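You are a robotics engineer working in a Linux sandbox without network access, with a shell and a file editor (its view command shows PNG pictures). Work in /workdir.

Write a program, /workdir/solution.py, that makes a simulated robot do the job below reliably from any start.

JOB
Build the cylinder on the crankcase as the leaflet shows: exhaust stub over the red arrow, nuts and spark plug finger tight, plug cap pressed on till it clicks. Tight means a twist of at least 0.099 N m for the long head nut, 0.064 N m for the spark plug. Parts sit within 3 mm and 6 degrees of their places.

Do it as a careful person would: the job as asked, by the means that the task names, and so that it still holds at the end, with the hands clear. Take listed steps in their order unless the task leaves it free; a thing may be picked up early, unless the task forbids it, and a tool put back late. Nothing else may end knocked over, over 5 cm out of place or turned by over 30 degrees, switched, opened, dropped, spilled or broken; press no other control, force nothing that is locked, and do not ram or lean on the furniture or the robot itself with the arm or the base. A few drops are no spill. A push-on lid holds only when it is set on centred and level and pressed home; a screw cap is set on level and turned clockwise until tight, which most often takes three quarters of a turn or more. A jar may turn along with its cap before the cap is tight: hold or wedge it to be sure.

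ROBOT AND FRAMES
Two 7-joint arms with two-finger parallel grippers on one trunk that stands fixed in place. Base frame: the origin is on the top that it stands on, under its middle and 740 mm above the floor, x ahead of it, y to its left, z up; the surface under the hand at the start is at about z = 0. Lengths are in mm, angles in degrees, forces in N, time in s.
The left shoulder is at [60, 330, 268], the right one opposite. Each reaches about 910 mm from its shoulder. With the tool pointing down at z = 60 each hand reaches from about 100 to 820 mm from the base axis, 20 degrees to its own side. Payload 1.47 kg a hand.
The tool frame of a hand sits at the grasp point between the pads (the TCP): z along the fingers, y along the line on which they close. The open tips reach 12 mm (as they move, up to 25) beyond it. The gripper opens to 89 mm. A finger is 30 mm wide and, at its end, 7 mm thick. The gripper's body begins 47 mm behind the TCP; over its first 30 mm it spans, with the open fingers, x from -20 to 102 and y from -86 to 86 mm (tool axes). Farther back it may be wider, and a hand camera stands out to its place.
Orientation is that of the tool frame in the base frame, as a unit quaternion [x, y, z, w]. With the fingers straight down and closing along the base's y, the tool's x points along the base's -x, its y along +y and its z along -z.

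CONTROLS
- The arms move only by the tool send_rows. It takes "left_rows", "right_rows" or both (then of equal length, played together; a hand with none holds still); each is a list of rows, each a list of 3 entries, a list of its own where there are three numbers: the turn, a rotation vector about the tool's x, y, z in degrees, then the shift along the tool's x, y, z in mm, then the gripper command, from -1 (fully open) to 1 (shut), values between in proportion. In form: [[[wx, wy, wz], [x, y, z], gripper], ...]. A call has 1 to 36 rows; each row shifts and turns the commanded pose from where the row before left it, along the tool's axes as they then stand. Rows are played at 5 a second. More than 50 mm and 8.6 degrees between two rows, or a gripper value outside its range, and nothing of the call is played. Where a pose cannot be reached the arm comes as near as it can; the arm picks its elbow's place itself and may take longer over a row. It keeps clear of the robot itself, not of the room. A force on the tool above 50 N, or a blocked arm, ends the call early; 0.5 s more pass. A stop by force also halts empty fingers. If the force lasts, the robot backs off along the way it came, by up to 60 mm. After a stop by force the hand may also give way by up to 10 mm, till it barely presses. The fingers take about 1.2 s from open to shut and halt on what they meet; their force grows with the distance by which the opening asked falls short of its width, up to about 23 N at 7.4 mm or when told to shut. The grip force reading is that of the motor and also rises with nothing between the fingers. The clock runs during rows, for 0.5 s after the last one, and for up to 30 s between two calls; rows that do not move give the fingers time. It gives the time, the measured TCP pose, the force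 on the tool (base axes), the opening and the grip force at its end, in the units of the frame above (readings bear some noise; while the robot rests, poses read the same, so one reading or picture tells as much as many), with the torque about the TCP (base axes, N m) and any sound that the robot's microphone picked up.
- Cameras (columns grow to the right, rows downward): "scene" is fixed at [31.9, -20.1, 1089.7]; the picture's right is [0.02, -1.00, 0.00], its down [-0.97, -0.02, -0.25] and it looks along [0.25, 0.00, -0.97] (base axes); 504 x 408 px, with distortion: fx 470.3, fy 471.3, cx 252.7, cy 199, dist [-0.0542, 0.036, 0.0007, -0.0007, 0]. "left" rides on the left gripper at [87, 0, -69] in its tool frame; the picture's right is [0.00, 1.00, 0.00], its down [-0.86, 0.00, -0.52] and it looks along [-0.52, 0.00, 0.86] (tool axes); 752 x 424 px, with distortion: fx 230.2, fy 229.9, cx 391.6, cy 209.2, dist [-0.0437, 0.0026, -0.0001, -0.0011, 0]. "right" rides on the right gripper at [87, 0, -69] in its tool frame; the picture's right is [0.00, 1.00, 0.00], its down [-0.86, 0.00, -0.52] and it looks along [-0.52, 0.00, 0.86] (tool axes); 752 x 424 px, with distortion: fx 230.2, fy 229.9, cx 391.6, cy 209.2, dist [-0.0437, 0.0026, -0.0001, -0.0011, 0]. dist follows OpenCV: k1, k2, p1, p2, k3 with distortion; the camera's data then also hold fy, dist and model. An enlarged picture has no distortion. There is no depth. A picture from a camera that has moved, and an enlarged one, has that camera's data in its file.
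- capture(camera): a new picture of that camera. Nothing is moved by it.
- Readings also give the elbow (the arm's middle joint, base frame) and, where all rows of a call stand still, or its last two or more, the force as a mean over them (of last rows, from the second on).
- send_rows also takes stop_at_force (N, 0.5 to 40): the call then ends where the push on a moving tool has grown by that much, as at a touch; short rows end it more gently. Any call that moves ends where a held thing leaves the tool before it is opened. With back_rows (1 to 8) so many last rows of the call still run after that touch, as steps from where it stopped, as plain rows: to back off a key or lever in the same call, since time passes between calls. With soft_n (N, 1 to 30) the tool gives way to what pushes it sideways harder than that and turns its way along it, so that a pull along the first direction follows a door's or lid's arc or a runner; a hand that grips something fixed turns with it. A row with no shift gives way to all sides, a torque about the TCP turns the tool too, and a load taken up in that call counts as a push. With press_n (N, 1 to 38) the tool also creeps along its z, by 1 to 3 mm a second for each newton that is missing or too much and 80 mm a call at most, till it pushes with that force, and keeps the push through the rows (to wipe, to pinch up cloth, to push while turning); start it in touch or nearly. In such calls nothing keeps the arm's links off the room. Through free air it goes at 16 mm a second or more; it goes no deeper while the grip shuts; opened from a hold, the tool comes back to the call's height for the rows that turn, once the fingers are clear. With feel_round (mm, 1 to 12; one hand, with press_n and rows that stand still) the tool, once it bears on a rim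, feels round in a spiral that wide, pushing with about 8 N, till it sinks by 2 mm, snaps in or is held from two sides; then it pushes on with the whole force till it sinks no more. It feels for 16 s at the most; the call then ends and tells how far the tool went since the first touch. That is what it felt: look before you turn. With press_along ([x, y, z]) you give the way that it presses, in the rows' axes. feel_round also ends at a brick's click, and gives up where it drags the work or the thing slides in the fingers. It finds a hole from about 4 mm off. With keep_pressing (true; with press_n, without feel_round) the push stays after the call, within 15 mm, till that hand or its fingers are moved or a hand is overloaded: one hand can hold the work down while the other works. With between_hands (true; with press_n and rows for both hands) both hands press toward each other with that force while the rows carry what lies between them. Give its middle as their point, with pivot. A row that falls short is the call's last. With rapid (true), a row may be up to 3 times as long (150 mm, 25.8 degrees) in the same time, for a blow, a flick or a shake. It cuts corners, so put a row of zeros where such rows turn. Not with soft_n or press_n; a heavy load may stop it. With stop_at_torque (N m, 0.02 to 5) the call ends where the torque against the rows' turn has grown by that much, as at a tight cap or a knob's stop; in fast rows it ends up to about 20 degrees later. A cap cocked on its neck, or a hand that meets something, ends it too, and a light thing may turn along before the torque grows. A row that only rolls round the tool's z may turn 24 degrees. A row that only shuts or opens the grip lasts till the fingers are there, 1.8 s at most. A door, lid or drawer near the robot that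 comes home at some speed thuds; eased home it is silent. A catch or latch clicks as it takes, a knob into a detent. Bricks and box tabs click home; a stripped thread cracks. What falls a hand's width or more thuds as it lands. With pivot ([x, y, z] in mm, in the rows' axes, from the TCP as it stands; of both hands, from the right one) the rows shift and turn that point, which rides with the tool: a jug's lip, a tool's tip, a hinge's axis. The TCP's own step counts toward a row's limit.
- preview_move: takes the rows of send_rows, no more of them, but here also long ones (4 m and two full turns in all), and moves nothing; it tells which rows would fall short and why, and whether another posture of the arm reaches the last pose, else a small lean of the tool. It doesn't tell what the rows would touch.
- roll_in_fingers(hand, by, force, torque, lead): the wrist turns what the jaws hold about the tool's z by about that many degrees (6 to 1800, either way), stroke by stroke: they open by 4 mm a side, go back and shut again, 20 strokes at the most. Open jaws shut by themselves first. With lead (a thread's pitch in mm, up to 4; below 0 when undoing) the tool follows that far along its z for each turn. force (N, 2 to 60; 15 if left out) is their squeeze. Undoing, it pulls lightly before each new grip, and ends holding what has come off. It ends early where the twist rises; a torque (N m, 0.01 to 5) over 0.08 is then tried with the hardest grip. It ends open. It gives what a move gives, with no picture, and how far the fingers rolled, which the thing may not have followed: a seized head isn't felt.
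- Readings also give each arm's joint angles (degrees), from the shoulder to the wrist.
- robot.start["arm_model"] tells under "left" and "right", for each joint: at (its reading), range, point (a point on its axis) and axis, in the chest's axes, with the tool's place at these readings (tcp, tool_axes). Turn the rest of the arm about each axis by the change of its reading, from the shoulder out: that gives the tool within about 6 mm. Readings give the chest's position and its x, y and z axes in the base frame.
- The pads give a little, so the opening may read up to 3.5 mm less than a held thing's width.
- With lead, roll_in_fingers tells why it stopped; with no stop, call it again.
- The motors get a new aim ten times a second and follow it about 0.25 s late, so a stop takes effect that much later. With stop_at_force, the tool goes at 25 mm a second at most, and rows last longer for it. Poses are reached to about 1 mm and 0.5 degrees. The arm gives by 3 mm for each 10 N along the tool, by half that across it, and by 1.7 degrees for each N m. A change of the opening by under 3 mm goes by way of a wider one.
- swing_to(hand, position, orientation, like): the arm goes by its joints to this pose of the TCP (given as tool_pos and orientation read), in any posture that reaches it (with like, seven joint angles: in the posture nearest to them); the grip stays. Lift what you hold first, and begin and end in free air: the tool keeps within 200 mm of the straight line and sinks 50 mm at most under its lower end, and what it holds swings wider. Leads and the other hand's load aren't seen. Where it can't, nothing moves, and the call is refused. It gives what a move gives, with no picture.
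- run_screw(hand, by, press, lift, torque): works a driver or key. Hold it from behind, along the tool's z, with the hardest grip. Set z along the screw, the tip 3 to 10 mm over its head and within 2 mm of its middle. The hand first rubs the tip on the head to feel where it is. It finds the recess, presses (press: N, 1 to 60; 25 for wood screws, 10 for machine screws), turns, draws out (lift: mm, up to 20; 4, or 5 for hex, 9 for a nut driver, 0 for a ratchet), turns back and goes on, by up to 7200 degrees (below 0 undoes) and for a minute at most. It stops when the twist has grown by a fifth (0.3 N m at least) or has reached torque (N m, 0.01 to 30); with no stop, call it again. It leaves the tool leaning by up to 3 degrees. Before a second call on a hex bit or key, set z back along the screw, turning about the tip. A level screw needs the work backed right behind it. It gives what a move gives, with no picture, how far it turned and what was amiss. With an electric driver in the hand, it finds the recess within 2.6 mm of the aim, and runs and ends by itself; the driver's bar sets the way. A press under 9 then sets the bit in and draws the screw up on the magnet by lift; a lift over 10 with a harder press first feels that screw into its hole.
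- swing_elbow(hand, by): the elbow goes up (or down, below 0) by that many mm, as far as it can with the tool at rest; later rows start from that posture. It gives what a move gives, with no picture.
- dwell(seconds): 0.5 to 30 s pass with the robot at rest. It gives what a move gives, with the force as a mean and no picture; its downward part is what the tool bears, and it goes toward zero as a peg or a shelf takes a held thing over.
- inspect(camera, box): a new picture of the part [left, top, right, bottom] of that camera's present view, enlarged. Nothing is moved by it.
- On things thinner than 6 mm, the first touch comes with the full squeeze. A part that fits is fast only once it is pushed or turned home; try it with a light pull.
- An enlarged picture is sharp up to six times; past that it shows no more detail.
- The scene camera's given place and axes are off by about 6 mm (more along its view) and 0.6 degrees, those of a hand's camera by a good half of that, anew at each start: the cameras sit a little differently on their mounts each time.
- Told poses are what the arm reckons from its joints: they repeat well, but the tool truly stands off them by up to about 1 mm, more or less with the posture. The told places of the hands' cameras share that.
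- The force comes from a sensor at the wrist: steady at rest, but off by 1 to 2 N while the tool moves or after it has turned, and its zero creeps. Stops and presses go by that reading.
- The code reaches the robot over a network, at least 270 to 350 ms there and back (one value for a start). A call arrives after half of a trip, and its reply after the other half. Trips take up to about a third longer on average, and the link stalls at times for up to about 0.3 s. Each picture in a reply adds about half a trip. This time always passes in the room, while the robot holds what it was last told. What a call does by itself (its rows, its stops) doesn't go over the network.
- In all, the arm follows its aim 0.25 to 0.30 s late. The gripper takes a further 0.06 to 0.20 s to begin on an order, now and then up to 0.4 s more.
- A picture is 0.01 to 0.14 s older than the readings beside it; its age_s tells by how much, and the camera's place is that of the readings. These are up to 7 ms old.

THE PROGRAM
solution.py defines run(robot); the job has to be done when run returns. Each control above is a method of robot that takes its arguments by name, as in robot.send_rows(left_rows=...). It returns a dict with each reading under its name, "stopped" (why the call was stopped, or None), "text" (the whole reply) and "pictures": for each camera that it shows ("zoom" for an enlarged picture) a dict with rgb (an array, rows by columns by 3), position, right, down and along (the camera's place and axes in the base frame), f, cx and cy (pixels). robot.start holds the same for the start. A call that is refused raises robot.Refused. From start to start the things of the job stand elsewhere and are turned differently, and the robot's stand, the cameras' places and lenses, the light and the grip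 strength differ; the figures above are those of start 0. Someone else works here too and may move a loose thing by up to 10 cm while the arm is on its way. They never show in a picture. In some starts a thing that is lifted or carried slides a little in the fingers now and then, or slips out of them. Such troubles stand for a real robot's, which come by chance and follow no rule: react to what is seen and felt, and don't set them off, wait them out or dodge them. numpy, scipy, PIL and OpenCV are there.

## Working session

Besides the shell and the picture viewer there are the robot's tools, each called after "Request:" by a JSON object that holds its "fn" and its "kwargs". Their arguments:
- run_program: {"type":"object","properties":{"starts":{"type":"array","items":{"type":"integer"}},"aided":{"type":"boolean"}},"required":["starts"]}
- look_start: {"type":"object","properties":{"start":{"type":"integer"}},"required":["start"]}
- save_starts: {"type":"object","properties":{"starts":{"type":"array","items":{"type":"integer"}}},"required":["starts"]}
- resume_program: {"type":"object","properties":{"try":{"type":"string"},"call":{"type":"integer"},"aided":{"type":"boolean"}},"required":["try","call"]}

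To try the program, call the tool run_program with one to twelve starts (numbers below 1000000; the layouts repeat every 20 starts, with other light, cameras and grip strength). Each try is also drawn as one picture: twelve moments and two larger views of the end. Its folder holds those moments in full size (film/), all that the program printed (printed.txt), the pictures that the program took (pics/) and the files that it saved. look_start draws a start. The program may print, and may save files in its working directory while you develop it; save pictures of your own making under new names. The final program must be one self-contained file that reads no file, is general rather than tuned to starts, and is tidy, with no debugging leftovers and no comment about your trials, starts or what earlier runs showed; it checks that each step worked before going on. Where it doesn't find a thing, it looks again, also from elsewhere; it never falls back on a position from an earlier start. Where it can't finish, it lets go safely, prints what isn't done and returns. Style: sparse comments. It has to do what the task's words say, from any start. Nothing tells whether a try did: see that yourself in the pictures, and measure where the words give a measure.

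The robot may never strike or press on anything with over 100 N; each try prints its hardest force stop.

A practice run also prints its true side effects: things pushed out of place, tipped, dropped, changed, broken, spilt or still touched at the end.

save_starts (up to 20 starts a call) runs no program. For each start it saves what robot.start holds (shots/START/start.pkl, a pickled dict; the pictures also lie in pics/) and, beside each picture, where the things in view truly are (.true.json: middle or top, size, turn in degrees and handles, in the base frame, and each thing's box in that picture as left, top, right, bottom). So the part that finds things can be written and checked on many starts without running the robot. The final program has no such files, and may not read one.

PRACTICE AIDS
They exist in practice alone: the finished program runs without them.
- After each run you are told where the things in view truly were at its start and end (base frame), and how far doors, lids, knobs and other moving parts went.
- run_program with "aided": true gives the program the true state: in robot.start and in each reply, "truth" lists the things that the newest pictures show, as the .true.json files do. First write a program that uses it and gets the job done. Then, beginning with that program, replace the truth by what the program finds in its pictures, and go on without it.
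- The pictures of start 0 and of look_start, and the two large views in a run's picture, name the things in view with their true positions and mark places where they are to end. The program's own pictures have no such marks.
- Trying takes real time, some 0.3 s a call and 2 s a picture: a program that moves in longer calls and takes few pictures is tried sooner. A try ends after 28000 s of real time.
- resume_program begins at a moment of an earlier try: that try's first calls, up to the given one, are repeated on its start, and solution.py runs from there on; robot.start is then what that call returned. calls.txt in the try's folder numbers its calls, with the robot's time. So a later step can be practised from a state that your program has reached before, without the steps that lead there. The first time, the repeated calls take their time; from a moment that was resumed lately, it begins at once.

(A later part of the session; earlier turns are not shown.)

```bash
cd /workdir && cat src/40_arm.py src/70_plan.py
```

```text
# The arms.

OPEN, WRIST, FOLDED = 88.8, 247.0, 175.0


def tip_reach(gap):
    return np.sqrt(55 ** 2 - (gap / 2 - 9) ** 2) - 30


@lru_cache(None)
def hand_boxes(gap):
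    """The finger boxes and the body boxes of a hand, in its tool frame."""
    y, tip = gap / 2, tip_reach(gap)
    knuckle_y = np.interp(gap, [0, 45, OPEN], [53, 73, 87])
    knuckle_z = np.interp(gap, [0, 45, OPEN], [-34, -44, -60])
    side = [(-15, 15, y, y + 7, tip - 38, tip), (-8, 8, y + 7, y + 13.5, tip - 50, tip - 8),
            (-14, 14, y + 2, y + 20, -50, tip - 38), (-8, 8, y + 13, y + 36, -70, tip - 50),
            (-8, 8, 40, knuckle_y, -90, knuckle_z)]
    both = [b for s in side for b in (s, (s[0], s[1], -s[3], -s[2], s[4], s[5]))]
    return both[:4], both[4:] + [(-25, 25, -51, 51, -80, -46), (-37, 37, -51, 51, -190, -80),
                                 (-58, -30, -20, 20, -120, -78), (74, 114, -14, 14, -102, -61),
                                 (30, 90, -6, 6, -120, -82)]


@lru_cache(None)
def hand_shape(gap):
    fingers, body = hand_boxes(gap)
    return sum((box(*b).plain() for b in fingers + body[:7]), Shape())


@lru_cache(None)
def hand_points(gap, step=4):
    def skin(limits, spacing):
        low, high = np.array(limits[::2]), np.array(limits[1::2])
        grid = lattice(*(np.linspace(a, b, int((b - a) / spacing) + 2) for a, b in zip(low, high)))
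        return grid[((grid == low) | (grid == high)).any(-1)]

    fingers, body = hand_boxes(gap)
    return np.vstack([skin(b, step) for b in fingers]), np.vstack([skin(b, step + 8) for b in body])


class Trouble(Exception):
    """A step did not go as planned."""


class HemmedIn(Trouble):
    """There is no room to grasp a part."""


class OutOfReach(Trouble):
    """The arm's joints did not allow a move."""


class Missing(Exception):
    """A part is nowhere to be seen."""


class Arm:
    def __init__(self, robot, side):
        self.robot, self.side = robot, side
        start = robot.start
        model = start['arm_model'][side]
        chest = pose(start['chest position'])
        chest[:3, :3] = np.array(start['chest axes']).T
        self.heard_click = False
        self.read(start)
        self.aim, self.grip = self.tool, -1.0
        self.zero, self.limits = np.array(model['at']), np.array(model['range']).T
        self.limits[1, 3] = FOLDED
        self.pivots = apply(chest, model['point'])
        self.axes = unit(np.array(model['axis']) @ chest[:3, :3].T)
        self.zero_tool = placed(self.tool, apply(chest, model['tcp']))
        self.shoulder = self.pivots[0]
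        self.outward = np.sign(self.shoulder[1])
        self.lens = start['pictures'][side]
        self.camera = inv(self.tool) @ camera_pose(self.lens)
        self.mount, self.balance = np.eye(4), np.ones(3)
        self.case = self.load = self.held = self.width = self.release = None
        self.way_out = ()
        self.lookout = hand_down([390, self.outward * 210, 400], 0)
        self.beside = hand_down([200, self.outward * 550, 480], self.outward * 30)
        self.behind = hand_down([-260, self.outward * 447, 540], self.outward * 160)

    def read(self, reply):
        self.tool = pose(reply[self.side + '_tool_pos'])
        self.tool[:3, :3] = Rotation.from_quat(reply[self.side + '_orientation']).as_matrix()
        self.gap = reply[self.side + '_finger_gap']
        self.joints = np.array(reply[self.side + '_joint angles'])
        self.reply = reply
        self.heard_click |= any(line.startswith('heard') and ('snap' in line or 'click' in line)
                                for line in reply['text'].splitlines())
        return reply

    @property
    def place(self):
        return self.tool[:3, 3]

    @property
    def lag(self):
        return (self.aim - self.tool)[:3, 3]

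    @property
    def wound(self):
        """How far the last joint is turned clockwise, seen along the fingers."""
        return self.joints[6] * np.sign(self.axes[6] @ self.zero_tool[:3, 2])

    @property
    def twisted(self):
        return abs(self.joints[2]) > 45 or self.joints[5] < 0

    def forward(self, joints):
        T, pivots, axes = np.eye(4), [], []
        turns = Rotation.from_rotvec(self.axes * np.radians(joints - self.zero)[:, None]).as_matrix()
        for R, pivot, axis in zip(turns, self.pivots, self.axes):
            pivots.append(apply(T, pivot))
            axes.append(T[:3, :3] @ axis)
            T = T @ np.vstack([np.c_[R, pivot - R @ pivot], [0, 0, 0, 1]])
        return T @ self.zero_tool, np.array(pivots), np.array(axes)

    def ease(self, joints):
        """One where all joints are well off their limits, zero where one is at its limit."""
        spare = np.r_[np.minimum(joints - self.limits[0], self.limits[1] - joints), joints[3] - 32, joints[5] - 2]
        return min(1, *spare / [10, 10, 10, 4, 10, 10, 14, 10, 10])

    def posture(self, T, ease=0):
        """Joint angles for T with the elbow up, or None if that is out of reach."""
        wrist = apply(T, -WRIST * Z) - self.shoulder
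        joints = np.array([heading(wrist) * self.axes[0, 2], -10, 0, 130, 0, 60, 0])
        now, _, axes = self.forward(joints)
        joints[6] = np.degrees(np.arctan2(np.cross(now[:3, 0], T[:3, 0]) @ axes[6], now[:3, 0] @ T[:3, 0]))
        for _ in range(30):
            now, pivots, axes = self.forward(joints)
            miss = np.r_[(T - now)[:3, 3], 200 * np.radians(turn_of(T @ inv(now)))]
            if norm(miss) < 0.3:
                joints[6] = wrap(joints[6])
                return joints if self.ease(joints) >= ease else None
            J = np.vstack([np.cross(axes, now[:3, 3] - pivots).T, 200 * axes.T])
            J[:, 2] = 0
            step = np.degrees(np.linalg.solve(J.T @ J + 20 * np.eye(7), J.T @ miss))
            joints += step * min(1, 20 / np.abs(step).max())
        return None

    def limbs(self, joints):
        """Points along the middle of the forearm and the wrist."""
        T, pivots, _ = self.forward(joints)
        knots = [pivots[3], pivots[5], apply(T, -WRIST * Z), apply(T, -190 * Z)]
        return np.vstack([np.linspace(a, b, 6) for a, b in zip(knots, knots[1:])])

    def polar(self, T):
        """Radius, height and bearing about the shoulder; the wrist's bearing, its roll and its lean."""
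        out = T[:3, 3] - self.shoulder
        upright = pointed(T, -Z)
        away = heading(apply(T, -WRIST * Z) - self.shoulder)
        return np.r_[norm(out[:2]), out[2], heading(out), away, wrap(heading(upright[:3, 0]) - away),
                     turn_of(T @ inv(upright))]

    def roll(self, T):
        return self.polar(T)[4]

    def arc(self, A, B):
        """Poses from A to B round the shoulder; the wrist rolls on its own, which leaves the elbow in place."""
        a, b = self.polar(A), self.polar(B)
        turn = np.hypot(b[3] - a[3], norm((b - a)[5:]))
        length = np.hypot(norm((b - a)[:2]), max(a[0], b[0]) * np.radians(b[2] - a[2]))
        way = np.linspace(a, b, int(max(length / 44, turn / 8.2)) + 2)
        rolls, half = np.linspace(a[4], b[4], int(abs(b[4] - a[4]) / 23) + 2), len(way) // 2
        steps = ([(q, a[4]) for q in way[:half]] + [(way[half], roll) for roll in rolls]
                 + [(q, b[4]) for q in way[half + 1:]])
        return [pose(self.shoulder + apply(spin(Z, q[2]), [q[0], 0, q[1]]), q[5:]) @ hand_down(0, q[3] + roll)
                for q, roll in steps]

    def rows(self, poses, step=45):
        rows = []
        for A, B in zip([self.aim, *poses], poses):
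            only_rolls = np.allclose(A[:, 2:], B[:, 2:], 0, 1e-8)
            way = stepped([A, B], step, 23.5 if only_rolls else 8.4)
            changes = [inv(C) @ D for C, D in zip(way, way[1:])]
            rows += [self.row(turn_of(change), change[:3, 3]) for change in changes]
        return rows

    def row(self, turn=(0, 0, 0), shift=(0, 0, 0)):
        return [[round(float(v), 4) for v in turn], [round(float(v), 4) for v in shift], self.grip]

    def send(self, rows, **options):
        """Plays the rows; tells whether they ran to their end."""
        for k in range(0, len(rows), 36):
            reply = self.read(self.robot.send_rows(**{self.side + '_rows': rows[k:k + 36]}, **options))
            for turn, shift, _ in rows[k:k + 36]:
                self.aim = self.aim @ pose(shift, turn)
            ended = reply['stopped'] or 'out of reach' in reply['text'] or 'press_n' in options
            if not ended and not near(self.aim, self.tool, 3, 2):
                self.read(self.robot.dwell(seconds=0.7))
            if ended or not near(self.aim, self.tool, 10, 3):
                self.aim = self.tool
                return False
        return True

    def reaches(self, way, opening):
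        """Whether the robot would let the hand go down this way."""
        high = [placed(T, [*T[:2, 3], 270]) for T in (self.aim, way[0])]
        poses = [self.aim, *self.arc(*high)[:-1:3], *way]
        changes = [inv(A) @ B for A, B in zip(poses, poses[1:])]
        rows = [self.row(turn_of(change), change[:3, 3])[:2] + [1 - 2 * opening / OPEN] for change in changes]
        text = self.robot.preview_move(**{self.side + '_rows': rows})['text']
        return all(int(row) <= len(rows) - len(way) for row in re.findall(r'\d+', text.split('(')[0]))

    def move(self, *poses, step=45):
        if not self.send(self.rows(poses + poses[-1:], step)):
            reason = self.reply['stopped']
            raise Trouble(f'the {self.side} arm {reason}') if reason else OutOfReach(f'the {self.side} arm fell short')
        if norm(self.lag) > 1.5:
            # Rows are steps along the tool's axes, so a small error in its turn adds up over a long way.
            self.aim = placed(self.aim, self.place)

    def feel(self, *poses, force):
        """Moves gently; tells whether it got there without a touch."""
        return self.send(self.rows(poses, 4.9), stop_at_force=force)

    def push(self, rows, force, **options):
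        self.send([self.row()] * rows, press_n=force, press_along=(-self.aim[2, :3]).tolist(), **options)

    def withdraw(self):
        self.move(*self.way_out, step=20)
        self.way_out = ()

    def holding(self):
        return min(self.width, self.load.kind.pinch.width) - 3.5 < self.gap < self.width + 3.5

    def check_hold(self):
        if not self.holding():
            raise Trouble(f'the {self.load.kind.name} slipped from the fingers')

    def set_opening(self, gap):
        self.grip = float(np.clip(1 - 2 * gap / OPEN, -1, 1))

    def open_to(self, gap):
        self.set_opening(gap)
        self.send([self.row()] * 2)

    def swing(self, T, like=None):
        reply = self.read(self.robot.swing_to(hand=self.side, position=T[:3, 3].tolist(),
                                              orientation=Rotation.from_matrix(T[:3, :3]).as_quat().tolist(),
                                              like=(self.posture(T) if like is None else like).tolist()))
        self.aim = T if near(T, self.tool, 3, 2) else self.tool
        if reply['stopped']:
            raise Trouble(f'the {self.side} arm {reply["stopped"]}')

    def picture(self, frame=(140, 0, 640, 282)):
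        zoom = self.robot.inspect(camera=self.side, box=[int(round(v)) for v in frame])['pictures']['zoom']
        self.tool = camera_pose(zoom) @ inv(self.camera)
        return View(zoom, self.mount, hand_shape(round(self.gap)).at(self.tool), self.balance)

    def look(self, point, radius):
        """An enlarged picture of what lies within radius of the point."""
        local = apply(inv(self.tool @ self.camera @ self.mount), point)
        depth = max(local[2], 20)
        flat = local[:2] / depth
        size = np.array(self.lens['rgb'].shape[1::-1])
        share = self.lens['f'] * radius / depth * np.hypot(1, flat[1]) / size[1]
        half = size * np.clip(share, 1 / 12, 1 / 2)
        flat *= 1 + self.lens['dist'][0] * min(flat @ flat, 4)
        middle = np.clip(self.lens['f'] * flat + [self.lens['cx'], self.lens['cy']], half, size - half)
        return self.picture(np.r_[middle - half, middle + half])


# Choosing grasps and ways.

ABOVE_ALL = 88.0
Plan = namedtuple('Plan', 'cost arm grip way goal')


def way_in(T, gap):
    """From above all loose things to T: along the fingers, and at last straight down."""
    rise = max(ABOVE_ALL - apply(T, np.vstack(hand_points(gap, 10)))[:, 2].min(), 50)
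    steep = -T[2, 2]
    back = (rise - 15) / steep if steep > 0.68 else 45
    return shifted(T, Z * (rise - back * steep)) @ pose(-Z * back), shifted(T, 15 * Z), T


def free_posture(scene, arm, T, ease=1):
    joints = arm.posture(T, ease)
    tall = MAST + scene.engine + scene.leaflet + scene.room
    return None if joints is None or tall.clearance(arm.limbs(joints), 60) < 55 else joints


def risk(scene, things, arm, grip, way):
    """Zero for a way with room to spare; endless for one that collides or is out of reach."""
    fingers, body = hand_points(grip.opening)
    pads, knuckles = (apply(way[-1], points) for points in hand_points(grip.width))
    floor, bulk = scene.ground.clearance(pads), scene.ground.clearance(knuckles)
    side, strain = min(things.clearance(pads), scene.ground.side_clearance(pads, 6) + 3), 0
    for T in stepped(way[::-1], 18, 90):
        tips = apply(T, fingers)
        side = min(side, things.clearance(tips, 6), scene.ground.side_clearance(tips, 6))
        bulk = min(bulk, things.clearance(apply(T, body)))
        if floor < -0.3 or side < scene.margin or bulk < scene.margin + 1.3:
            return np.inf
    for T in way[0], way[-1]:
        joints = free_posture(scene, arm, T, 0.2)
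        if joints is None:
            return np.inf
        strain = max(strain, 60 * (1 - arm.ease(joints)) + 2 * max(0, joints[3] - 164))
    return 10 * max(0, 1 - floor) + 4 * max(0, 5 - side) + 20 * max(0, 3 - side) + 15 - bulk + strain


def effort(arm, A, B):
    roll = arm.roll(B)
    return abs(roll - arm.roll(A)) / 40 + max(0, abs(roll) - 135) / 5


def seat_for(scene, arm, kind, seat, held, start):
    """The easiest of the turns in which the held part may go on its seat."""
    body, options = hand_points(kind.pinch.width)[1], []
    for yaw in range(0, 360, kind.period if kind.large else 15):
        goal = arm.case @ seat @ spin(Z, yaw)
        T = placed(goal, [*goal[:2, 3], kind.fitting.end]) @ inv(held)
        if kind not in THREADS or arm.roll(T) > -30:
            crowding = 0 if kind.large else 3 * (6 - scene.engine.clearance(apply(T, body), 6))
            options.append((effort(arm, start, T) + crowding, goal, T))
    options.sort(key=lambda option: option[0])
    return next(((cost, goal) for cost, goal, T in options if arm.posture(T, 1) is not None), (np.inf, None))


def can_stand_up(scene, things, arm, kind, T):
    width, point = kind.lying.width, apply(T, kind.lying.station * Z) - 4 * Z
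    hand = pinching(point, heading(T[:3, 2]), -30, width, -15)
    return risk(scene, things, arm, Grip(None, width, width + 14, 0, 'stand'), way_in(hand, width + 14)) < 30


def spot_for(scene, things, arm, part, grip, spots):
    """Where and how to put the part down, so that it can be taken better."""
    best, start = (np.inf, None), part.pose @ grip.hand
    if grip.use == 'shift':
        attitude = part.pose
    else:
        attitude = spin(X, 180 * (grip.hand[2, 2] > 0))
    attitude = part.kind.centred(attitude, 0)
    foot = apply(attitude, part.kind.shape.corners())[:, 2].min()
    pads, body = (apply(attitude @ grip.hand, points)[:, 2].min() for points in hand_points(grip.width))
    drop = 1 if part.kind.thin else max(0, foot - pads + 1, foot - body + 5)
    if drop > (12 if part.kind.reversible else 3) or (not part.kind.reversible and attitude[2, 2] < -0.9):
        return best
    for rank, spot in enumerate(spots):
        goals = [placed(scene.case, spot + Z * (drop - foot)) @ spin(Z, yaw) @ attitude
                 for yaw in range(0, 360, 90 if part.kind.period == 90 else 30)]
        if grip.use == 'shift':
            costs = [abs(wrap(heading(T[:3, 2]) - heading(spot - arm.shoulder))) / 5 for T in goals]
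        else:
            costs = [effort(arm, start, T @ grip.hand) for T in goals]
        for k in np.argsort(costs):
            cost = costs[k] + rank + drop
            if cost < best[0]:
                cost += risk(scene, things, arm, grip, way_in(goals[k] @ grip.hand, grip.opening)) / 2
            if cost < best[0] and (grip.use != 'shift' or can_stand_up(scene, things, arm, part.kind, goals[k])):
                best = cost, goals[k]
        if best[0] < np.inf:
            break
    return best


def plan_grasp(scene, arms, active, part, seat, changeover):
    """The best way to take the part, for its seat or, without one, to a free place."""
    things, options, places = scene.things(part), [], {}
    for grip in part.kind.grips(part.pose):
        T = part.pose @ grip.hand
        for arm in arms:
            cost = effort(arm, arm.aim, T) if arm is active else effort(arm, arm.lookout, T) + changeover
            cost += max(0, -arm.outward * T[1, 3] - 120) / 8
            cost += sum(penalty for tried, U, penalty in scene.failed if tried is arm and near(T, U, 15, 20))
            options.append((cost + grip.cost, arm, grip, T))
    best, spots = Plan(np.inf, *[None] * 4), None
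    for cost, arm, grip, T in sorted(options, key=lambda option: option[0]):
        if cost + (5 if grip.use == 'fit' else 15) >= best.cost:
            continue
        barred = [U for tried, U in scene.barred if tried is arm and norm((T - U)[:3, 3]) < 30]
        if any(near(T, U, 3, 4) for U in barred):
            continue
        way = way_in(T, grip.opening)
        cost += risk(scene, things, arm, grip, way) + min(40, 5 * len(barred))
        if cost >= best.cost:
            continue
        if grip.use == 'fit' and seat is not None:
            more, goal = seat_for(scene, arm, part.kind, seat, inv(grip.hand), T)
        else:
            key = arm.side, grip.use, round(grip.hand[2, 2], 2), round(abs(grip.hand[2, 3] - part.kind.height / 2))
            if places.get(key) == np.inf:
                continue
            spots = spots or scene.free_spots(part)
            more, goal = spot_for(scene, things, arm, part, grip, spots)
            places[key] = more
        if cost + more < best.cost:
            cramped = ROBOT.clearance(apply(T, [0 * Z, -WRIST * Z]), 130) < 130
            if cramped and arm is active and not arm.reaches(way, grip.opening):
                scene.barred.append((arm, T))
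            else:
                best = Plan(cost + more, arm, grip, way, goal)
    if best.arm is None:
        raise HemmedIn(f'no hand can get at the {part.kind.name}')
    return best


def joint_steps(postures, size):
    """The postures with more between them; at size one the hand goes some 20 mm from each to the next."""
    step = size * np.array([2, 2, 2, 2, 5, 5, 9])
    return [joints for a, b in zip(postures, postures[1:]) if np.abs(b - a).max() > 0.05
            for joints in np.linspace(a, b, int(np.abs((b - a) / step).max()) + 2)[1:]]


def route(scene, arm, goal, by_joints=False):
    """The lowest clear way from where the hand is to the goal, as poses or as postures."""
    things = scene.things() + scene.ground
    points = np.vstack(hand_points(round(arm.gap), 10) + hand_points(round(OPEN * (1 - arm.grip) / 2), 10))
    if arm.load:
        points = np.vstack([points, apply(arm.held, arm.load.kind.skin)])
    ends = [(T[:3, 3], things.clearance(apply(T, points))) for T in (arm.aim, goal)]

    def raised(T, floor, pull):
        inward = unit([330 - T[0, 3], arm.outward * 100 - T[1, 3], 0])
        return shifted(T, Z * max(0, floor - apply(T, points)[:, 2].min()) + pull * inward)

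    def shortfall(T):
        need = min(15, *(room - 1 + 0.1 * norm(T[:3, 3] - place) for place, room in ends))
        return need - things.clearance(apply(T, points))

    fallback = 9, None
    for pulls in (0, 0), (0, 90), (90, 0), (90, 90), (170, 170):
        for floor in ABOVE_ALL, 140, scene.top + 20, 270:
            arc = arm.arc(raised(arm.aim, floor, pulls[0]), raised(goal, floor, pulls[1]))
            arc = [raised(T, floor - 3, 0) for T in arc]
            postures = [free_posture(scene, arm, T, 0) for T in arc[:-1:3] + arc[-1:] + [goal] * by_joints]
            if any(joints is None for joints in postures):
                continue
            if by_joints:
                way = joint_steps([arm.joints, *postures], 16)
                passed = (arm.forward(joints)[0] for joints in joint_steps([arm.joints, *postures], 1))
            else:
                way = [arc[0], *arc, arc[-1], goal]
                passed = stepped([arm.aim, *way], 23, 9)
            worst = 0
            for T in passed:
                worst = max(worst, shortfall(T))
                if worst >= fallback[0]:
                    break
            if worst <= 0:
                return way
            if worst < fallback[0]:
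                fallback = worst, way
    if fallback[1] is None:
        raise Trouble(f'there is no clear way for the {arm.side} arm')
    return fallback[1]
```

```bash
cd /workdir && cat src/80_job.py
```

```text
# The job.

PITCH, STROKE, SCRAPE = 1.25, 300, 1.8


class Job:
    def __init__(self, robot):
        self.robot = robot
        self.arms = [Arm(robot, 'left'), Arm(robot, 'right')]
        self.active, self.scene = self.arms[0], None

    def use(self, arm):
        """One arm works while the other waits, turned to the rear."""
        if arm is not self.active:
            self.rise()
            for mover, T in ((self.active, self.active.beside), (self.active, self.active.behind),
                             (arm, arm.beside), (arm, arm.lookout)):
                mover.swing(T)
            self.active = arm
            self.anchor()

    def anchor(self):
        """The scene takes its place from what the working arm has seen, and its turn from both."""
        cases = [arm.case for arm in self.arms if arm.case is not None]
        if len(cases) == 2:
            self.scene.anchor(placed(between(*cases, 0.5), self.active.case[:3, 3]))

    def rise(self):
        arm = self.active
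        if arm.place[2] < 330 or arm.twisted:
            self.travel(arm, hand_down([370, arm.outward * 210, 340], 0))

    def travel(self, arm, goal):
        """An upright hand goes by rows, a leaning one by swings, since rows would twist the arm."""
        self.use(arm)
        if min(tilt_of(arm.aim), tilt_of(goal)) > 158 and not arm.twisted:
            with suppress(OutOfReach):
                return arm.move(*route(self.scene, arm, goal))
        for joints in route(self.scene, arm, goal, by_joints=True):
            with suppress(self.robot.Refused):
                arm.swing(arm.forward(joints)[0], joints)
        return arm.move(*([goal] if near(arm.aim, goal, 5, 3) else route(self.scene, arm, goal)))

    # Looking.

    def survey(self):
        left, right = self.arms
        right.swing(right.beside)
        right.swing(right.behind)
        left.swing(left.lookout)
        views = []
        for arm in left, right:
            self.use(arm)
            arm.send([arm.row()])
            wide = arm.picture()
            arm.balance = wide.balance = white_balance(wide.rgb)
            self.gauge_camera(arm, self.scene.case if self.scene else self.find_crankcase(arm, wide))
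            self.scene = self.scene or Scene(arm.case)
            self.anchor()
            arm.move(*arm.arc(arm.aim, arm.lookout))
            views.append(arm.picture())
            self.scene.leaflet = LEAFLET.at(find_leaflet(views, self.scene.case)).plain()
            self.scene.scan(views[-1], arm.look)
        self.search(lambda: not any(self.scene.missing(kind) > 0 for kind in STEPS), self.viewpoints()[2:])

    def find_crankcase(self, arm, wide):
        for place in [370, 0, 400], [300, -150, 400], None:
            for point in wide.spots('green', 170, PLATE_TOP, Shape())[:3]:
                guesses = [pose([*point[:2], 0], Z * yaw) for yaw in range(-90, 90, 6)]
                score, T = locate(wide, CRANKCASE, guesses, 64, 4, FLAT, 2)
                T = refine(wide, CRANKCASE, T, FREE)
                if match(wide, CRANKCASE, T) > LIKELY:
                    return pose([*T[:2, 3], 0], Z * heading(T[:3, 0]))
            if place:
                arm.move(hand_down(place, 0))
                wide = arm.picture()
        raise Trouble('the crankcase was not found')

    def gauge_camera(self, arm, case):
        """Looks at the crankcase from three sides, which tells its place and how the camera sits."""
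        for turns in (-105, 0, 105), (130, 25, -80), (-130, -25, 80):
            views = []
            for turn in turns:
                T = hand_down(apply(case, 240 * Z), heading(case[:3, 3] - arm.shoulder) + arm.outward * turn)
                arm.move(*arm.arc(arm.aim, T), T, T)
                views.append(arm.look(apply(case, 105 * Z), 95))
            mount, case, miss = calibrate(views, case)
            if miss < 1.2:
                arm.mount, arm.case = mount, case
                return
        raise Trouble('the views of the crankcase do not agree')

    def relocate(self, arm):
        """The board lies loose, so the crankcase may have been nudged."""
        self.travel(arm, hand_down(apply(arm.case, 280 * Z), heading(arm.case[:3, 3] - arm.shoulder)))
        view, shape = arm.look(apply(arm.case, 105 * Z), 105), PLATE + self.scene.built
        score, T = locate(view, shape, [arm.case @ spin(Z, yaw) for yaw in (0, 3, -3)], 16, 2)
        if score > max(0.3, match(view, shape, arm.case) + 0.1):
            nudge = T @ inv(arm.case)
            for either in self.arms:
                either.case = nudge @ either.case
            self.anchor()

    def viewpoints(self):
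        stands = (390, 210, 0), (260, 90, 0), (270, 130, -130), (330, 400, 0), (470, 60, 60)
        arms = sorted(self.arms, key=lambda arm: arm is not self.active)
        views = [[(arm, hand_down([x, arm.outward * y, 400 if k == 0 else 350], arm.outward * facing))
                  for k, (x, y, facing) in enumerate(stands)] for arm in arms]
        return [views[0][0], views[1][0], *views[0][1:], *views[1][1:]]

    def search(self, found, viewpoints):
        for arm, T in viewpoints:
            if found():
                return
            self.use(arm)
            arm.set_opening(OPEN)
            self.travel(arm, T)
            self.scene.scan(arm.picture(), arm.look)

    def choose(self, kind):
        scene = self.scene
        self.search(lambda: scene.missing(kind) <= 0, self.viewpoints())
        if not scene.loose(kind):
            scene.parts = []
            self.search(lambda: not any(scene.missing(other) > 0 for other in STEPS), self.viewpoints())
        if not scene.loose(kind):
            raise Missing(f'a {kind.name} was not found')
        part = min(scene.loose(kind), key=lambda p: (p.tries, kind.lies(p.pose), norm(p.centre - self.active.place)))
        part.tries += 1
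        return part

    def sight(self, arm, part):
        view = arm.look(part.centre, part.kind.radius + 16)
        view.cover += self.scene.engine
        score, T = self.scene.recognise(view, part.kind, part.centre, part.pose)
        if score < part.kind.likely - 0.05:
            self.scene.parts.remove(part)
            raise Trouble(f'the {part.kind.name} is not where it was seen')
        part.pose = T
        return view, T

    def examine(self, arm, part):
        """Looks at the part from close by, and from a second place where one view leaves doubt."""
        kind, scene = part.kind, self.scene
        view, T = self.sight(arm, part)
        if kind is barrel and stub_shows(view, T) < 0.5:
            self.travel(arm, hand_down([*part.centre[:2], 300], heading(arm.aim[:3, 0])) @ pose(-40 * X))
            _, U = self.sight(arm, part)
            part.pose = min((T @ spin(Z, yaw) for yaw in range(0, 360, 90)), key=lambda V: apart(U, V)[1])
        elif kind.lies(T) or (kind.lying and len(scene.levels(T[:3, 3], 15)) > 1):
            things, hand = scene.things(), np.vstack(hand_points(round(arm.gap), 10))
            sides = [arm.aim @ pose(Y * way) for way in (70, -70, 40, -40)]
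            self.travel(arm, max(sides, key=lambda S: things.clearance(apply(S, hand), 40)
                                 - 100 * (free_posture(scene, arm, S) is None) + apart(S, arm.aim)[0] / 2))
            part.pose = scene.triangulated(kind, *zip((view, T), self.sight(arm, part)))

    def look_over(self, part):
        """Examines the part from as close above as there is room, each time from another side."""
        x, y = part.centre[:2].clip([280, -420], [520, 420])
        arm = self.active if self.active.outward * y > -200 else self.arms[int(y < 0)]
        self.use(arm)
        arm.set_opening(OPEN)
        facing = heading([x, y, 0] - arm.shoulder) + 70 * (part.tries % 3 - 1)
        things, hand = self.scene.things(), np.vstack(hand_points(OPEN, 10))
        stands = [hand_down([x, y, height], facing) for height in (150, 200, 260, 330)]
        self.travel(arm, max(stands, key=lambda T: things.clearance(apply(T, hand), 25)))
        self.examine(arm, part)

    def gauge_hold(self, arm):
        """Sees how the part sits in the fingers."""
        kind = arm.load.kind
        arm.check_hold()
        view = arm.look(apply(arm.tool @ arm.held, kind.middle), kind.radius + 8)
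        T, axes = arm.tool @ arm.held, pointed(arm.tool, -Z)[:3, :3]
        loose = FREE if kind.large else kind.slack((9, 9, 9, 0.001, 9, 9))
        firm = refine(view, kind.shape, T, loose if kind.large else kind.slack(FLAT), 1.5, axes)
        score = match(view, kind.shape, firm)
        fits = [refine(view, kind.shape, firm, loose, 1.5, axes)]
        if score < SURE:
            centre = apply(T, kind.middle)
            swept = [sweep(view, kind.shape, kind.centred(spin(axes[:, 1], tip) @ T, centre), 12, 1.5, axes.T[::2])
                     for tip in range(-32, 33, 8)]
            swept.sort(key=lambda found: -found[0])
            fits += [refine(view, kind.shape, U, loose, 2, axes) for _, U in swept[:3]]
        slid, U = best_of((match(view, kind.shape, U), U) for U in fits)
        if max(score, slid) > 0.4:
            arm.held = inv(arm.tool) @ (U if slid > score + 0.1 else firm)

    def seen_at(self, arm, kind, seat, play=0):
        """Whether the part shows on its seat, or no more than play above it."""
        goal = arm.case @ seat
        view = arm.look(apply(goal, kind.middle), kind.radius + 12)
        view.cover += self.scene.engine
        slack = kind.slack(FREE if kind.large else (1, 1, 0.001, 0.001, 0.001, 30))
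        yaws = range(0, 60, 15) if kind.period == 60 else [0]
        guesses = [goal @ pose(Z * lift, Z * yaw) for yaw in yaws for lift in range(0, play + 1, 2)]
        score, T = locate(view, kind.shape, guesses, 1, 1, slack, 2)
        marks = kind.skin if kind.large else kind.middle[None]
        miss = np.linalg.norm(apply(T, marks) - apply(goal, marks), axis=1).max()
        return score > kind.likely - 0.15 and miss < play + (2.5 if kind.large else 2)

    def check(self, arm, kind, seat, play=0):
        """Looks at the seat from three sides."""
        place = self.over(kind, seat)
        for turn in -100, 20, 130:
            self.travel(arm, hand_down(place, heading(place - arm.shoulder) + turn))
            if self.seen_at(arm, kind, seat, play):
                return True
        return False

    def over(self, kind, seat):
        top = max(self.scene.top, seat[2, 3] + kind.height)
        return apply(self.scene.case, [*seat[:2, 3], top + 45])

    # Taking and putting down.

    def approach(self, part, seat):
        """Ends over the part, with a grasp planned from a close look."""
        examined, changeover = 0, 14
        for _ in range(10):
            try:
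                plan = plan_grasp(self.scene, self.arms, self.active, part, seat, changeover)
            except HemmedIn:
                if examined or seat is None:
                    raise
                self.look_over(part)
                examined = 1
                continue
            arm, hover = plan.arm, plan.way[0]
            if arm is not self.active:
                self.use(arm)
                examined, changeover = 0, 2 * changeover
                continue
            settled = examined > 1 or (examined and near(hover, arm.aim, 100, 50))
            arm.set_opening(plan.grip.opening)
            if not (settled and near(hover, arm.aim, 6, 4)):
                self.scene.failed.append((arm, plan.way[-1], 80))
                self.travel(arm, hover)
                self.scene.failed.pop()
            if settled:
                return plan
            self.examine(arm, part)
            examined += 1
        raise Trouble(f'no grasp was found for the {part.kind.name}')

    def grasp(self, part, plan):
        kind, arm, grip, (hover, above, T) = part.kind, plan.arm, plan.grip, plan.way
        arm.way_out = above, hover
        self.scene.parts.remove(part)
        went = arm.feel(above, force=4) and arm.feel(shifted(T, arm.lag), force=4)
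        if not went and apart(arm.tool, T)[0] > (5.5 if kind.lying else 2.5):
            self.scene.failed += [(either, T, 80) for either in self.arms]
            raise Trouble(f'the fingers met something on their way to the {kind.name}')
        if grip.use == 'scoop':
            # The tips reach farther as they shut, and have to scrape the surface when they get to the part.
            arm.feel(*(shifted(arm.aim, -Z * depth) for depth in range(8)), force=3)
            growth = -T[2, 2] * (tip_reach(grip.width) - tip_reach(grip.opening))
            arm.send(arm.rows(2 * [shifted(arm.aim, Z * (growth - SCRAPE))]))
        elif went and apart(arm.tool, T)[0] > 1:
            arm.feel(shifted(T, arm.lag), force=4)
        arm.open_to(kind.scoop.asked if grip.use == 'scoop' else 0)
        arm.held = inv(arm.tool) @ part.pose
        arm.held[1] = inv(grip.hand)[1]
        arm.held[:3, :3] = inv(grip.hand)[:3, :3]
        if not (kind.pinch.width if grip.use == 'shift' else grip.width) - 2.6 < arm.gap < grip.width + 2.6:
            self.scene.failed.append((arm, T, 25))
            raise Trouble(f'the fingers missed the {kind.name}')
        arm.load, arm.width = part, arm.gap
        arm.release = min(OPEN, round(arm.gap) + 9 * np.sign(grip.opening - grip.width))
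        arm.withdraw()
        arm.check_hold()

    def put_down(self, arm, goal):
        part, T = arm.load, goal @ inv(arm.held)
        hover = way_in(T, arm.release)[0]
        rise = ABOVE_ALL - apply(goal, part.kind.skin)[:, 2].min()
        self.travel(arm, shifted(T, Z * max(rise, hover[2, 3] - T[2, 3])))
        arm.way_out = arm.aim,
        for force in 3, 10:
            if arm.place[2] > T[2, 3] + 6:
                arm.feel(shifted(T, -1.5 * Z), force=force)
        arm.check_hold()
        level = self.scene.levels(goal[:3, 3], 0.7 * part.kind.girth * part.kind.thin).max()
        part.pose = shifted(goal, Z * (level + rise - ABOVE_ALL))
        if part.kind.reversible and tilt_of(goal) > 150:
            part.pose = part.pose @ pose(2 * part.kind.middle, 180 * X)
        self.scene.parts.append(part)
        arm.load, arm.way_out = None, way_in(arm.aim, arm.release)[1::-1]
        arm.open_to(arm.release)
        arm.withdraw()

    def make_room(self, part):
        """Moves the part's nearest neighbour out of the way."""
        gaps = {other: norm(other.centre - part.centre) - other.kind.girth - other.kind.height
                for other in self.scene.parts if other is not part and not other.kind.thin}
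        for other in sorted((other for other in gaps if gaps[other] < 60), key=gaps.get):
            try:
                plan = self.approach(other, None)
            except HemmedIn:
                continue
            self.grasp(other, plan)
            self.put_down(plan.arm, plan.goal)
            return True
        return False

    def take(self, kind, seat):
        """Ends with a part in a hand, held so that it can go on its seat."""
        part = self.choose(kind)
        for _ in range(6):
            try:
                plan = self.approach(part, seat)
            except HemmedIn:
                if any(other.tries < part.tries for other in self.scene.loose(kind)):
                    raise
                if self.make_room(part):
                    continue
                self.scene.margin, self.scene.barred = max(-1.5, self.scene.margin - 0.8), []
                raise
            self.grasp(part, plan)
            if plan.grip.use == 'fit':
                return plan.arm, plan.goal
            self.put_down(plan.arm, plan.goal)
        raise Trouble(f'the {kind.name} would not stand')

    def recover(self):
        """Draws the hand back, and puts down what it holds."""
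        arm = self.active
        if arm.load and not arm.holding():
            arm.load = None
        if not arm.load and OPEN * (1 - arm.grip) / 2 < max(arm.gap - 1.5, 1):
            arm.open_to(arm.gap + 7)
        if arm.way_out:
            arm.feel(*arm.way_out, force=15)
            arm.way_out = ()
        if arm.load:
            part = arm.load
            grip = Grip(inv(arm.held), round(arm.width), arm.release, 0, 'shift' if part.kind.lies(part.pose) else 'stand')
            _, goal = spot_for(self.scene, self.scene.things(), arm, part, grip, self.scene.free_spots(part))
            self.put_down(arm, part.pose if goal is None else goal)

    # Fitting.

    def lower(self, arm, goal):
        """Guides the held part down over its studs, or into its hole, and feels round where it catches."""
        kind = arm.load.kind
        mouth, through, end, force = kind.fitting

        def at(height, offset=0):
            return shifted(placed(goal, [*goal[:2, 3], height]), offset) @ inv(arm.held)

        def foot():
            return (arm.tool @ arm.held)[2, 3]

        top = self.scene.top + 20
        self.travel(arm, at(top))
        for reach in 3, 4, 6:
            self.gauge_hold(arm)
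            arm.way_out = at(top),
            arm.feel(at(top - 6), at(mouth + 5), force=force)
            offset = arm.lag
            for _ in range(3):
                heights = [z for z in mouth + np.arange(2.4, -3, -0.8) if end < z < foot() + 0.5] + [end]
                went = arm.feel(*(at(z, offset) for z in heights), force=force)
                arm.check_hold()
                caught = foot()
                if kind is base_gasket and foot() > through:
                    offset = arm.lag
                    continue
                if kind in THREADS or not (went or foot() < through):
                    arm.push(4, 3, feel_round=reach)
                    arm.check_hold()
                if foot() < through:
                    return arm.feel(at(foot(), arm.lag), force=force) if kind is base_gasket else None
                if foot() > caught - 2:
                    break
                offset = (arm.aim - at(foot()))[:3, 3]
            arm.withdraw()
        raise Trouble(f'the {kind.name} would not go on')

    def square_gasket(self):
        """Shuts the fingers on the sides of the deck, so that a gasket lying on the dowels drops over them."""
        for turn in 0, 90, 0, 90:
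            ways = [(arm, way_in(arm.case @ spin(Z, turn + side) @ pinching([-14, 0, DECK + 4], 0, lean, 80), OPEN))
                    for arm in sorted(self.arms, key=lambda other: other is not self.active)
                    for side in (0, 180) for lean in (50, 58)]
            grip, things = Grip(None, 80, OPEN, 0, 'square'), self.scene.things(engine=False)
            costs = [risk(self.scene, things, arm, grip, way) + 20 * (arm is not self.active) for arm, way in ways]
            if min(costs) < np.inf:
                arm, (hover, above, T) = ways[np.argmin(costs)]
                self.use(arm)
                arm.set_opening(OPEN)
                self.travel(arm, hover)
                arm.way_out = above, hover
                if arm.feel(above, T, force=4):
                    arm.open_to(0)
                    arm.open_to(OPEN)
                arm.withdraw()
                if self.seen_at(arm, base_gasket, base_gasket.seats[0]):
                    return

    def spin_down(self, arm, kind, goal):
        """Runs the part most of the way down its thread, in long strokes."""
        axis, width = pose(goal[:3, 3]), kind.pinch.width
        first = 60 + (150 - arm.wound) % 60
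        arm.move(*(axis @ pose(-Z * share, -Z * first * share) @ inv(axis) @ arm.aim
                   for share in np.linspace(0, 1, int(first / 8) + 2)[1:]))
        arm.load = None
        arm.set_opening(width + 8)
        height = max(goal[2, 3] + THREADS[kind].hold + tip_reach(width), arm.aim[2, 3] - 2)
        centred = hand_down([*goal[:2, 3], height], heading(arm.aim[:3, 0]))
        rows, back = [arm.row()] + arm.rows([centred], 4), 60 * round((arm.wound + 150) / 60)
        arm.way_out = shifted(centred, 45 * Z),
        for _ in range(THREADS[kind].strokes):
            rows += [arm.row(-Z * back / 13)] * 13
            arm.set_opening(0)
            arm.send(rows + [arm.row()])
            if abs(arm.gap - width) > 2.6:
                raise Trouble(f'the {kind.name} left its thread')
            if not arm.send([arm.row(Z * STROKE / 13, Z * PITCH * STROKE / 360 / 13)] * 13, stop_at_torque=0.09):
                break
            arm.set_opening(width + 8)
            rows, back = [arm.row(), arm.row(shift=-Z * PITCH * STROKE / 360)], STROKE

    def tighten(self, arm, kind):
        """Turns the part until the wrist has felt the full twist twice in a row."""
        felt = 0
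        for _ in range(6):
            reply = arm.read(self.robot.roll_in_fingers(hand=arm.side, by=1800, lead=PITCH,
                                                        torque=THREADS[kind].torque))
            arm.aim, arm.way_out = arm.tool, (shifted(arm.tool, 45 * Z),)
            arm.set_opening(arm.gap)
            felt = felt + 1 if 'torque asked' in (reply['stopped'] or '') else 0
            if felt == 2:
                return
        raise Trouble(f'the {kind.name} did not come tight')

    def clicked(self):
        return any(arm.heard_click for arm in self.arms)

    def press_cap(self, arm):
        """Presses on the cap with the fingertips."""
        arm.open_to(0)
        arm.way_out = arm.aim,
        arm.feel(placed(arm.aim, apply(arm.case @ cap.seats[0], Z * (cap.height + tip_reach(0) - 3))), force=4)
        arm.push(12, 25)
        arm.withdraw()
        arm.open_to(40)

    def fit(self, kind, seat):
        arm, goal = self.take(kind, seat)
        self.lower(arm, goal)
        if kind in THREADS:
            self.spin_down(arm, kind, goal)
            self.tighten(arm, kind)
            return
        for way in 8, 13:
            if kind is cap and not self.clicked():
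                arm.send(arm.rows([shifted(arm.aim, -Z * depth) for depth in (way, way, way, 2)], 1.5))
        arm.load = None
        arm.open_to(kind.pinch.openings[-1])

    def resume(self, kind, seat):
        """After a mishap, goes on with a part that has stayed on its guide; tells whether there is one."""
        self.recover()
        self.relocate(self.active)
        self.search(lambda: self.scene.missing(kind) <= 0, self.viewpoints())
        arm = self.active
        if self.scene.missing(kind) <= 0 or not self.check(arm, kind, seat, play=8):
            return False
        if kind in THREADS:
            arm.open_to(kind.pinch.width + 12)
            arm.way_out = arm.aim,
            hold = apply(arm.case @ seat, Z * (THREADS[kind].hold + tip_reach(kind.pinch.width)))
            if not arm.feel(placed(arm.aim, hold), force=5):
                raise Trouble(f'the fingers met something on their way to the {kind.name}')
            self.tighten(arm, kind)
        return True

    def finish(self, kind, seat):
        arm = self.active
        arm.way_out = placed(arm.aim, [*arm.aim[:2, 3], self.over(kind, seat)[2]]),
        arm.withdraw()
        if kind is cap and not self.clicked():
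            self.press_cap(arm)
            if not self.clicked():
                raise Trouble('the plug cap did not click')
        if kind is base_gasket and not self.seen_at(arm, kind, seat):
            self.square_gasket()
        if not (self.seen_at(self.active, kind, seat) or self.check(self.active, kind, seat)):
            raise Trouble(f'the {kind.name} is not on its seat')
        self.scene.add(kind, seat)

    def step(self, kind, seat):
        self.scene.margin = MARGIN
        for arm in self.arms:
            arm.heard_click = False
        for attempt in range(12):
            try:
                if not (attempt and self.resume(kind, seat)):
                    self.fit(kind, seat)
                self.finish(kind, seat)
                return
            except (Trouble, self.robot.Refused) as trouble:
                print(f'{trouble}; trying again')
        raise Trouble(f'the {kind.name} could not be fitted')

    def build(self):
        self.survey()
        for kind in STEPS:
            for seat in kind.seats:
                self.step(kind, seat)


def run(robot):
    job = Job(robot)
    try:
        job.build()
        print('The cylinder is built.')
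    except (Trouble, Missing, robot.Refused) as trouble:
        done = job.scene.done if job.scene else []
        rest = [f'{len(kind.seats) - done.count(kind)} x {kind.name}' for kind in STEPS
                if done.count(kind) < len(kind.seats)]
        print(f'Stopped: {trouble}. Not done: {", ".join(rest)}.')
    try:
        if job.scene:
            job.recover()
            job.rise()
    except (Trouble, robot.Refused) as trouble:
        print(f'The hand could not be drawn back: {trouble}.')
```

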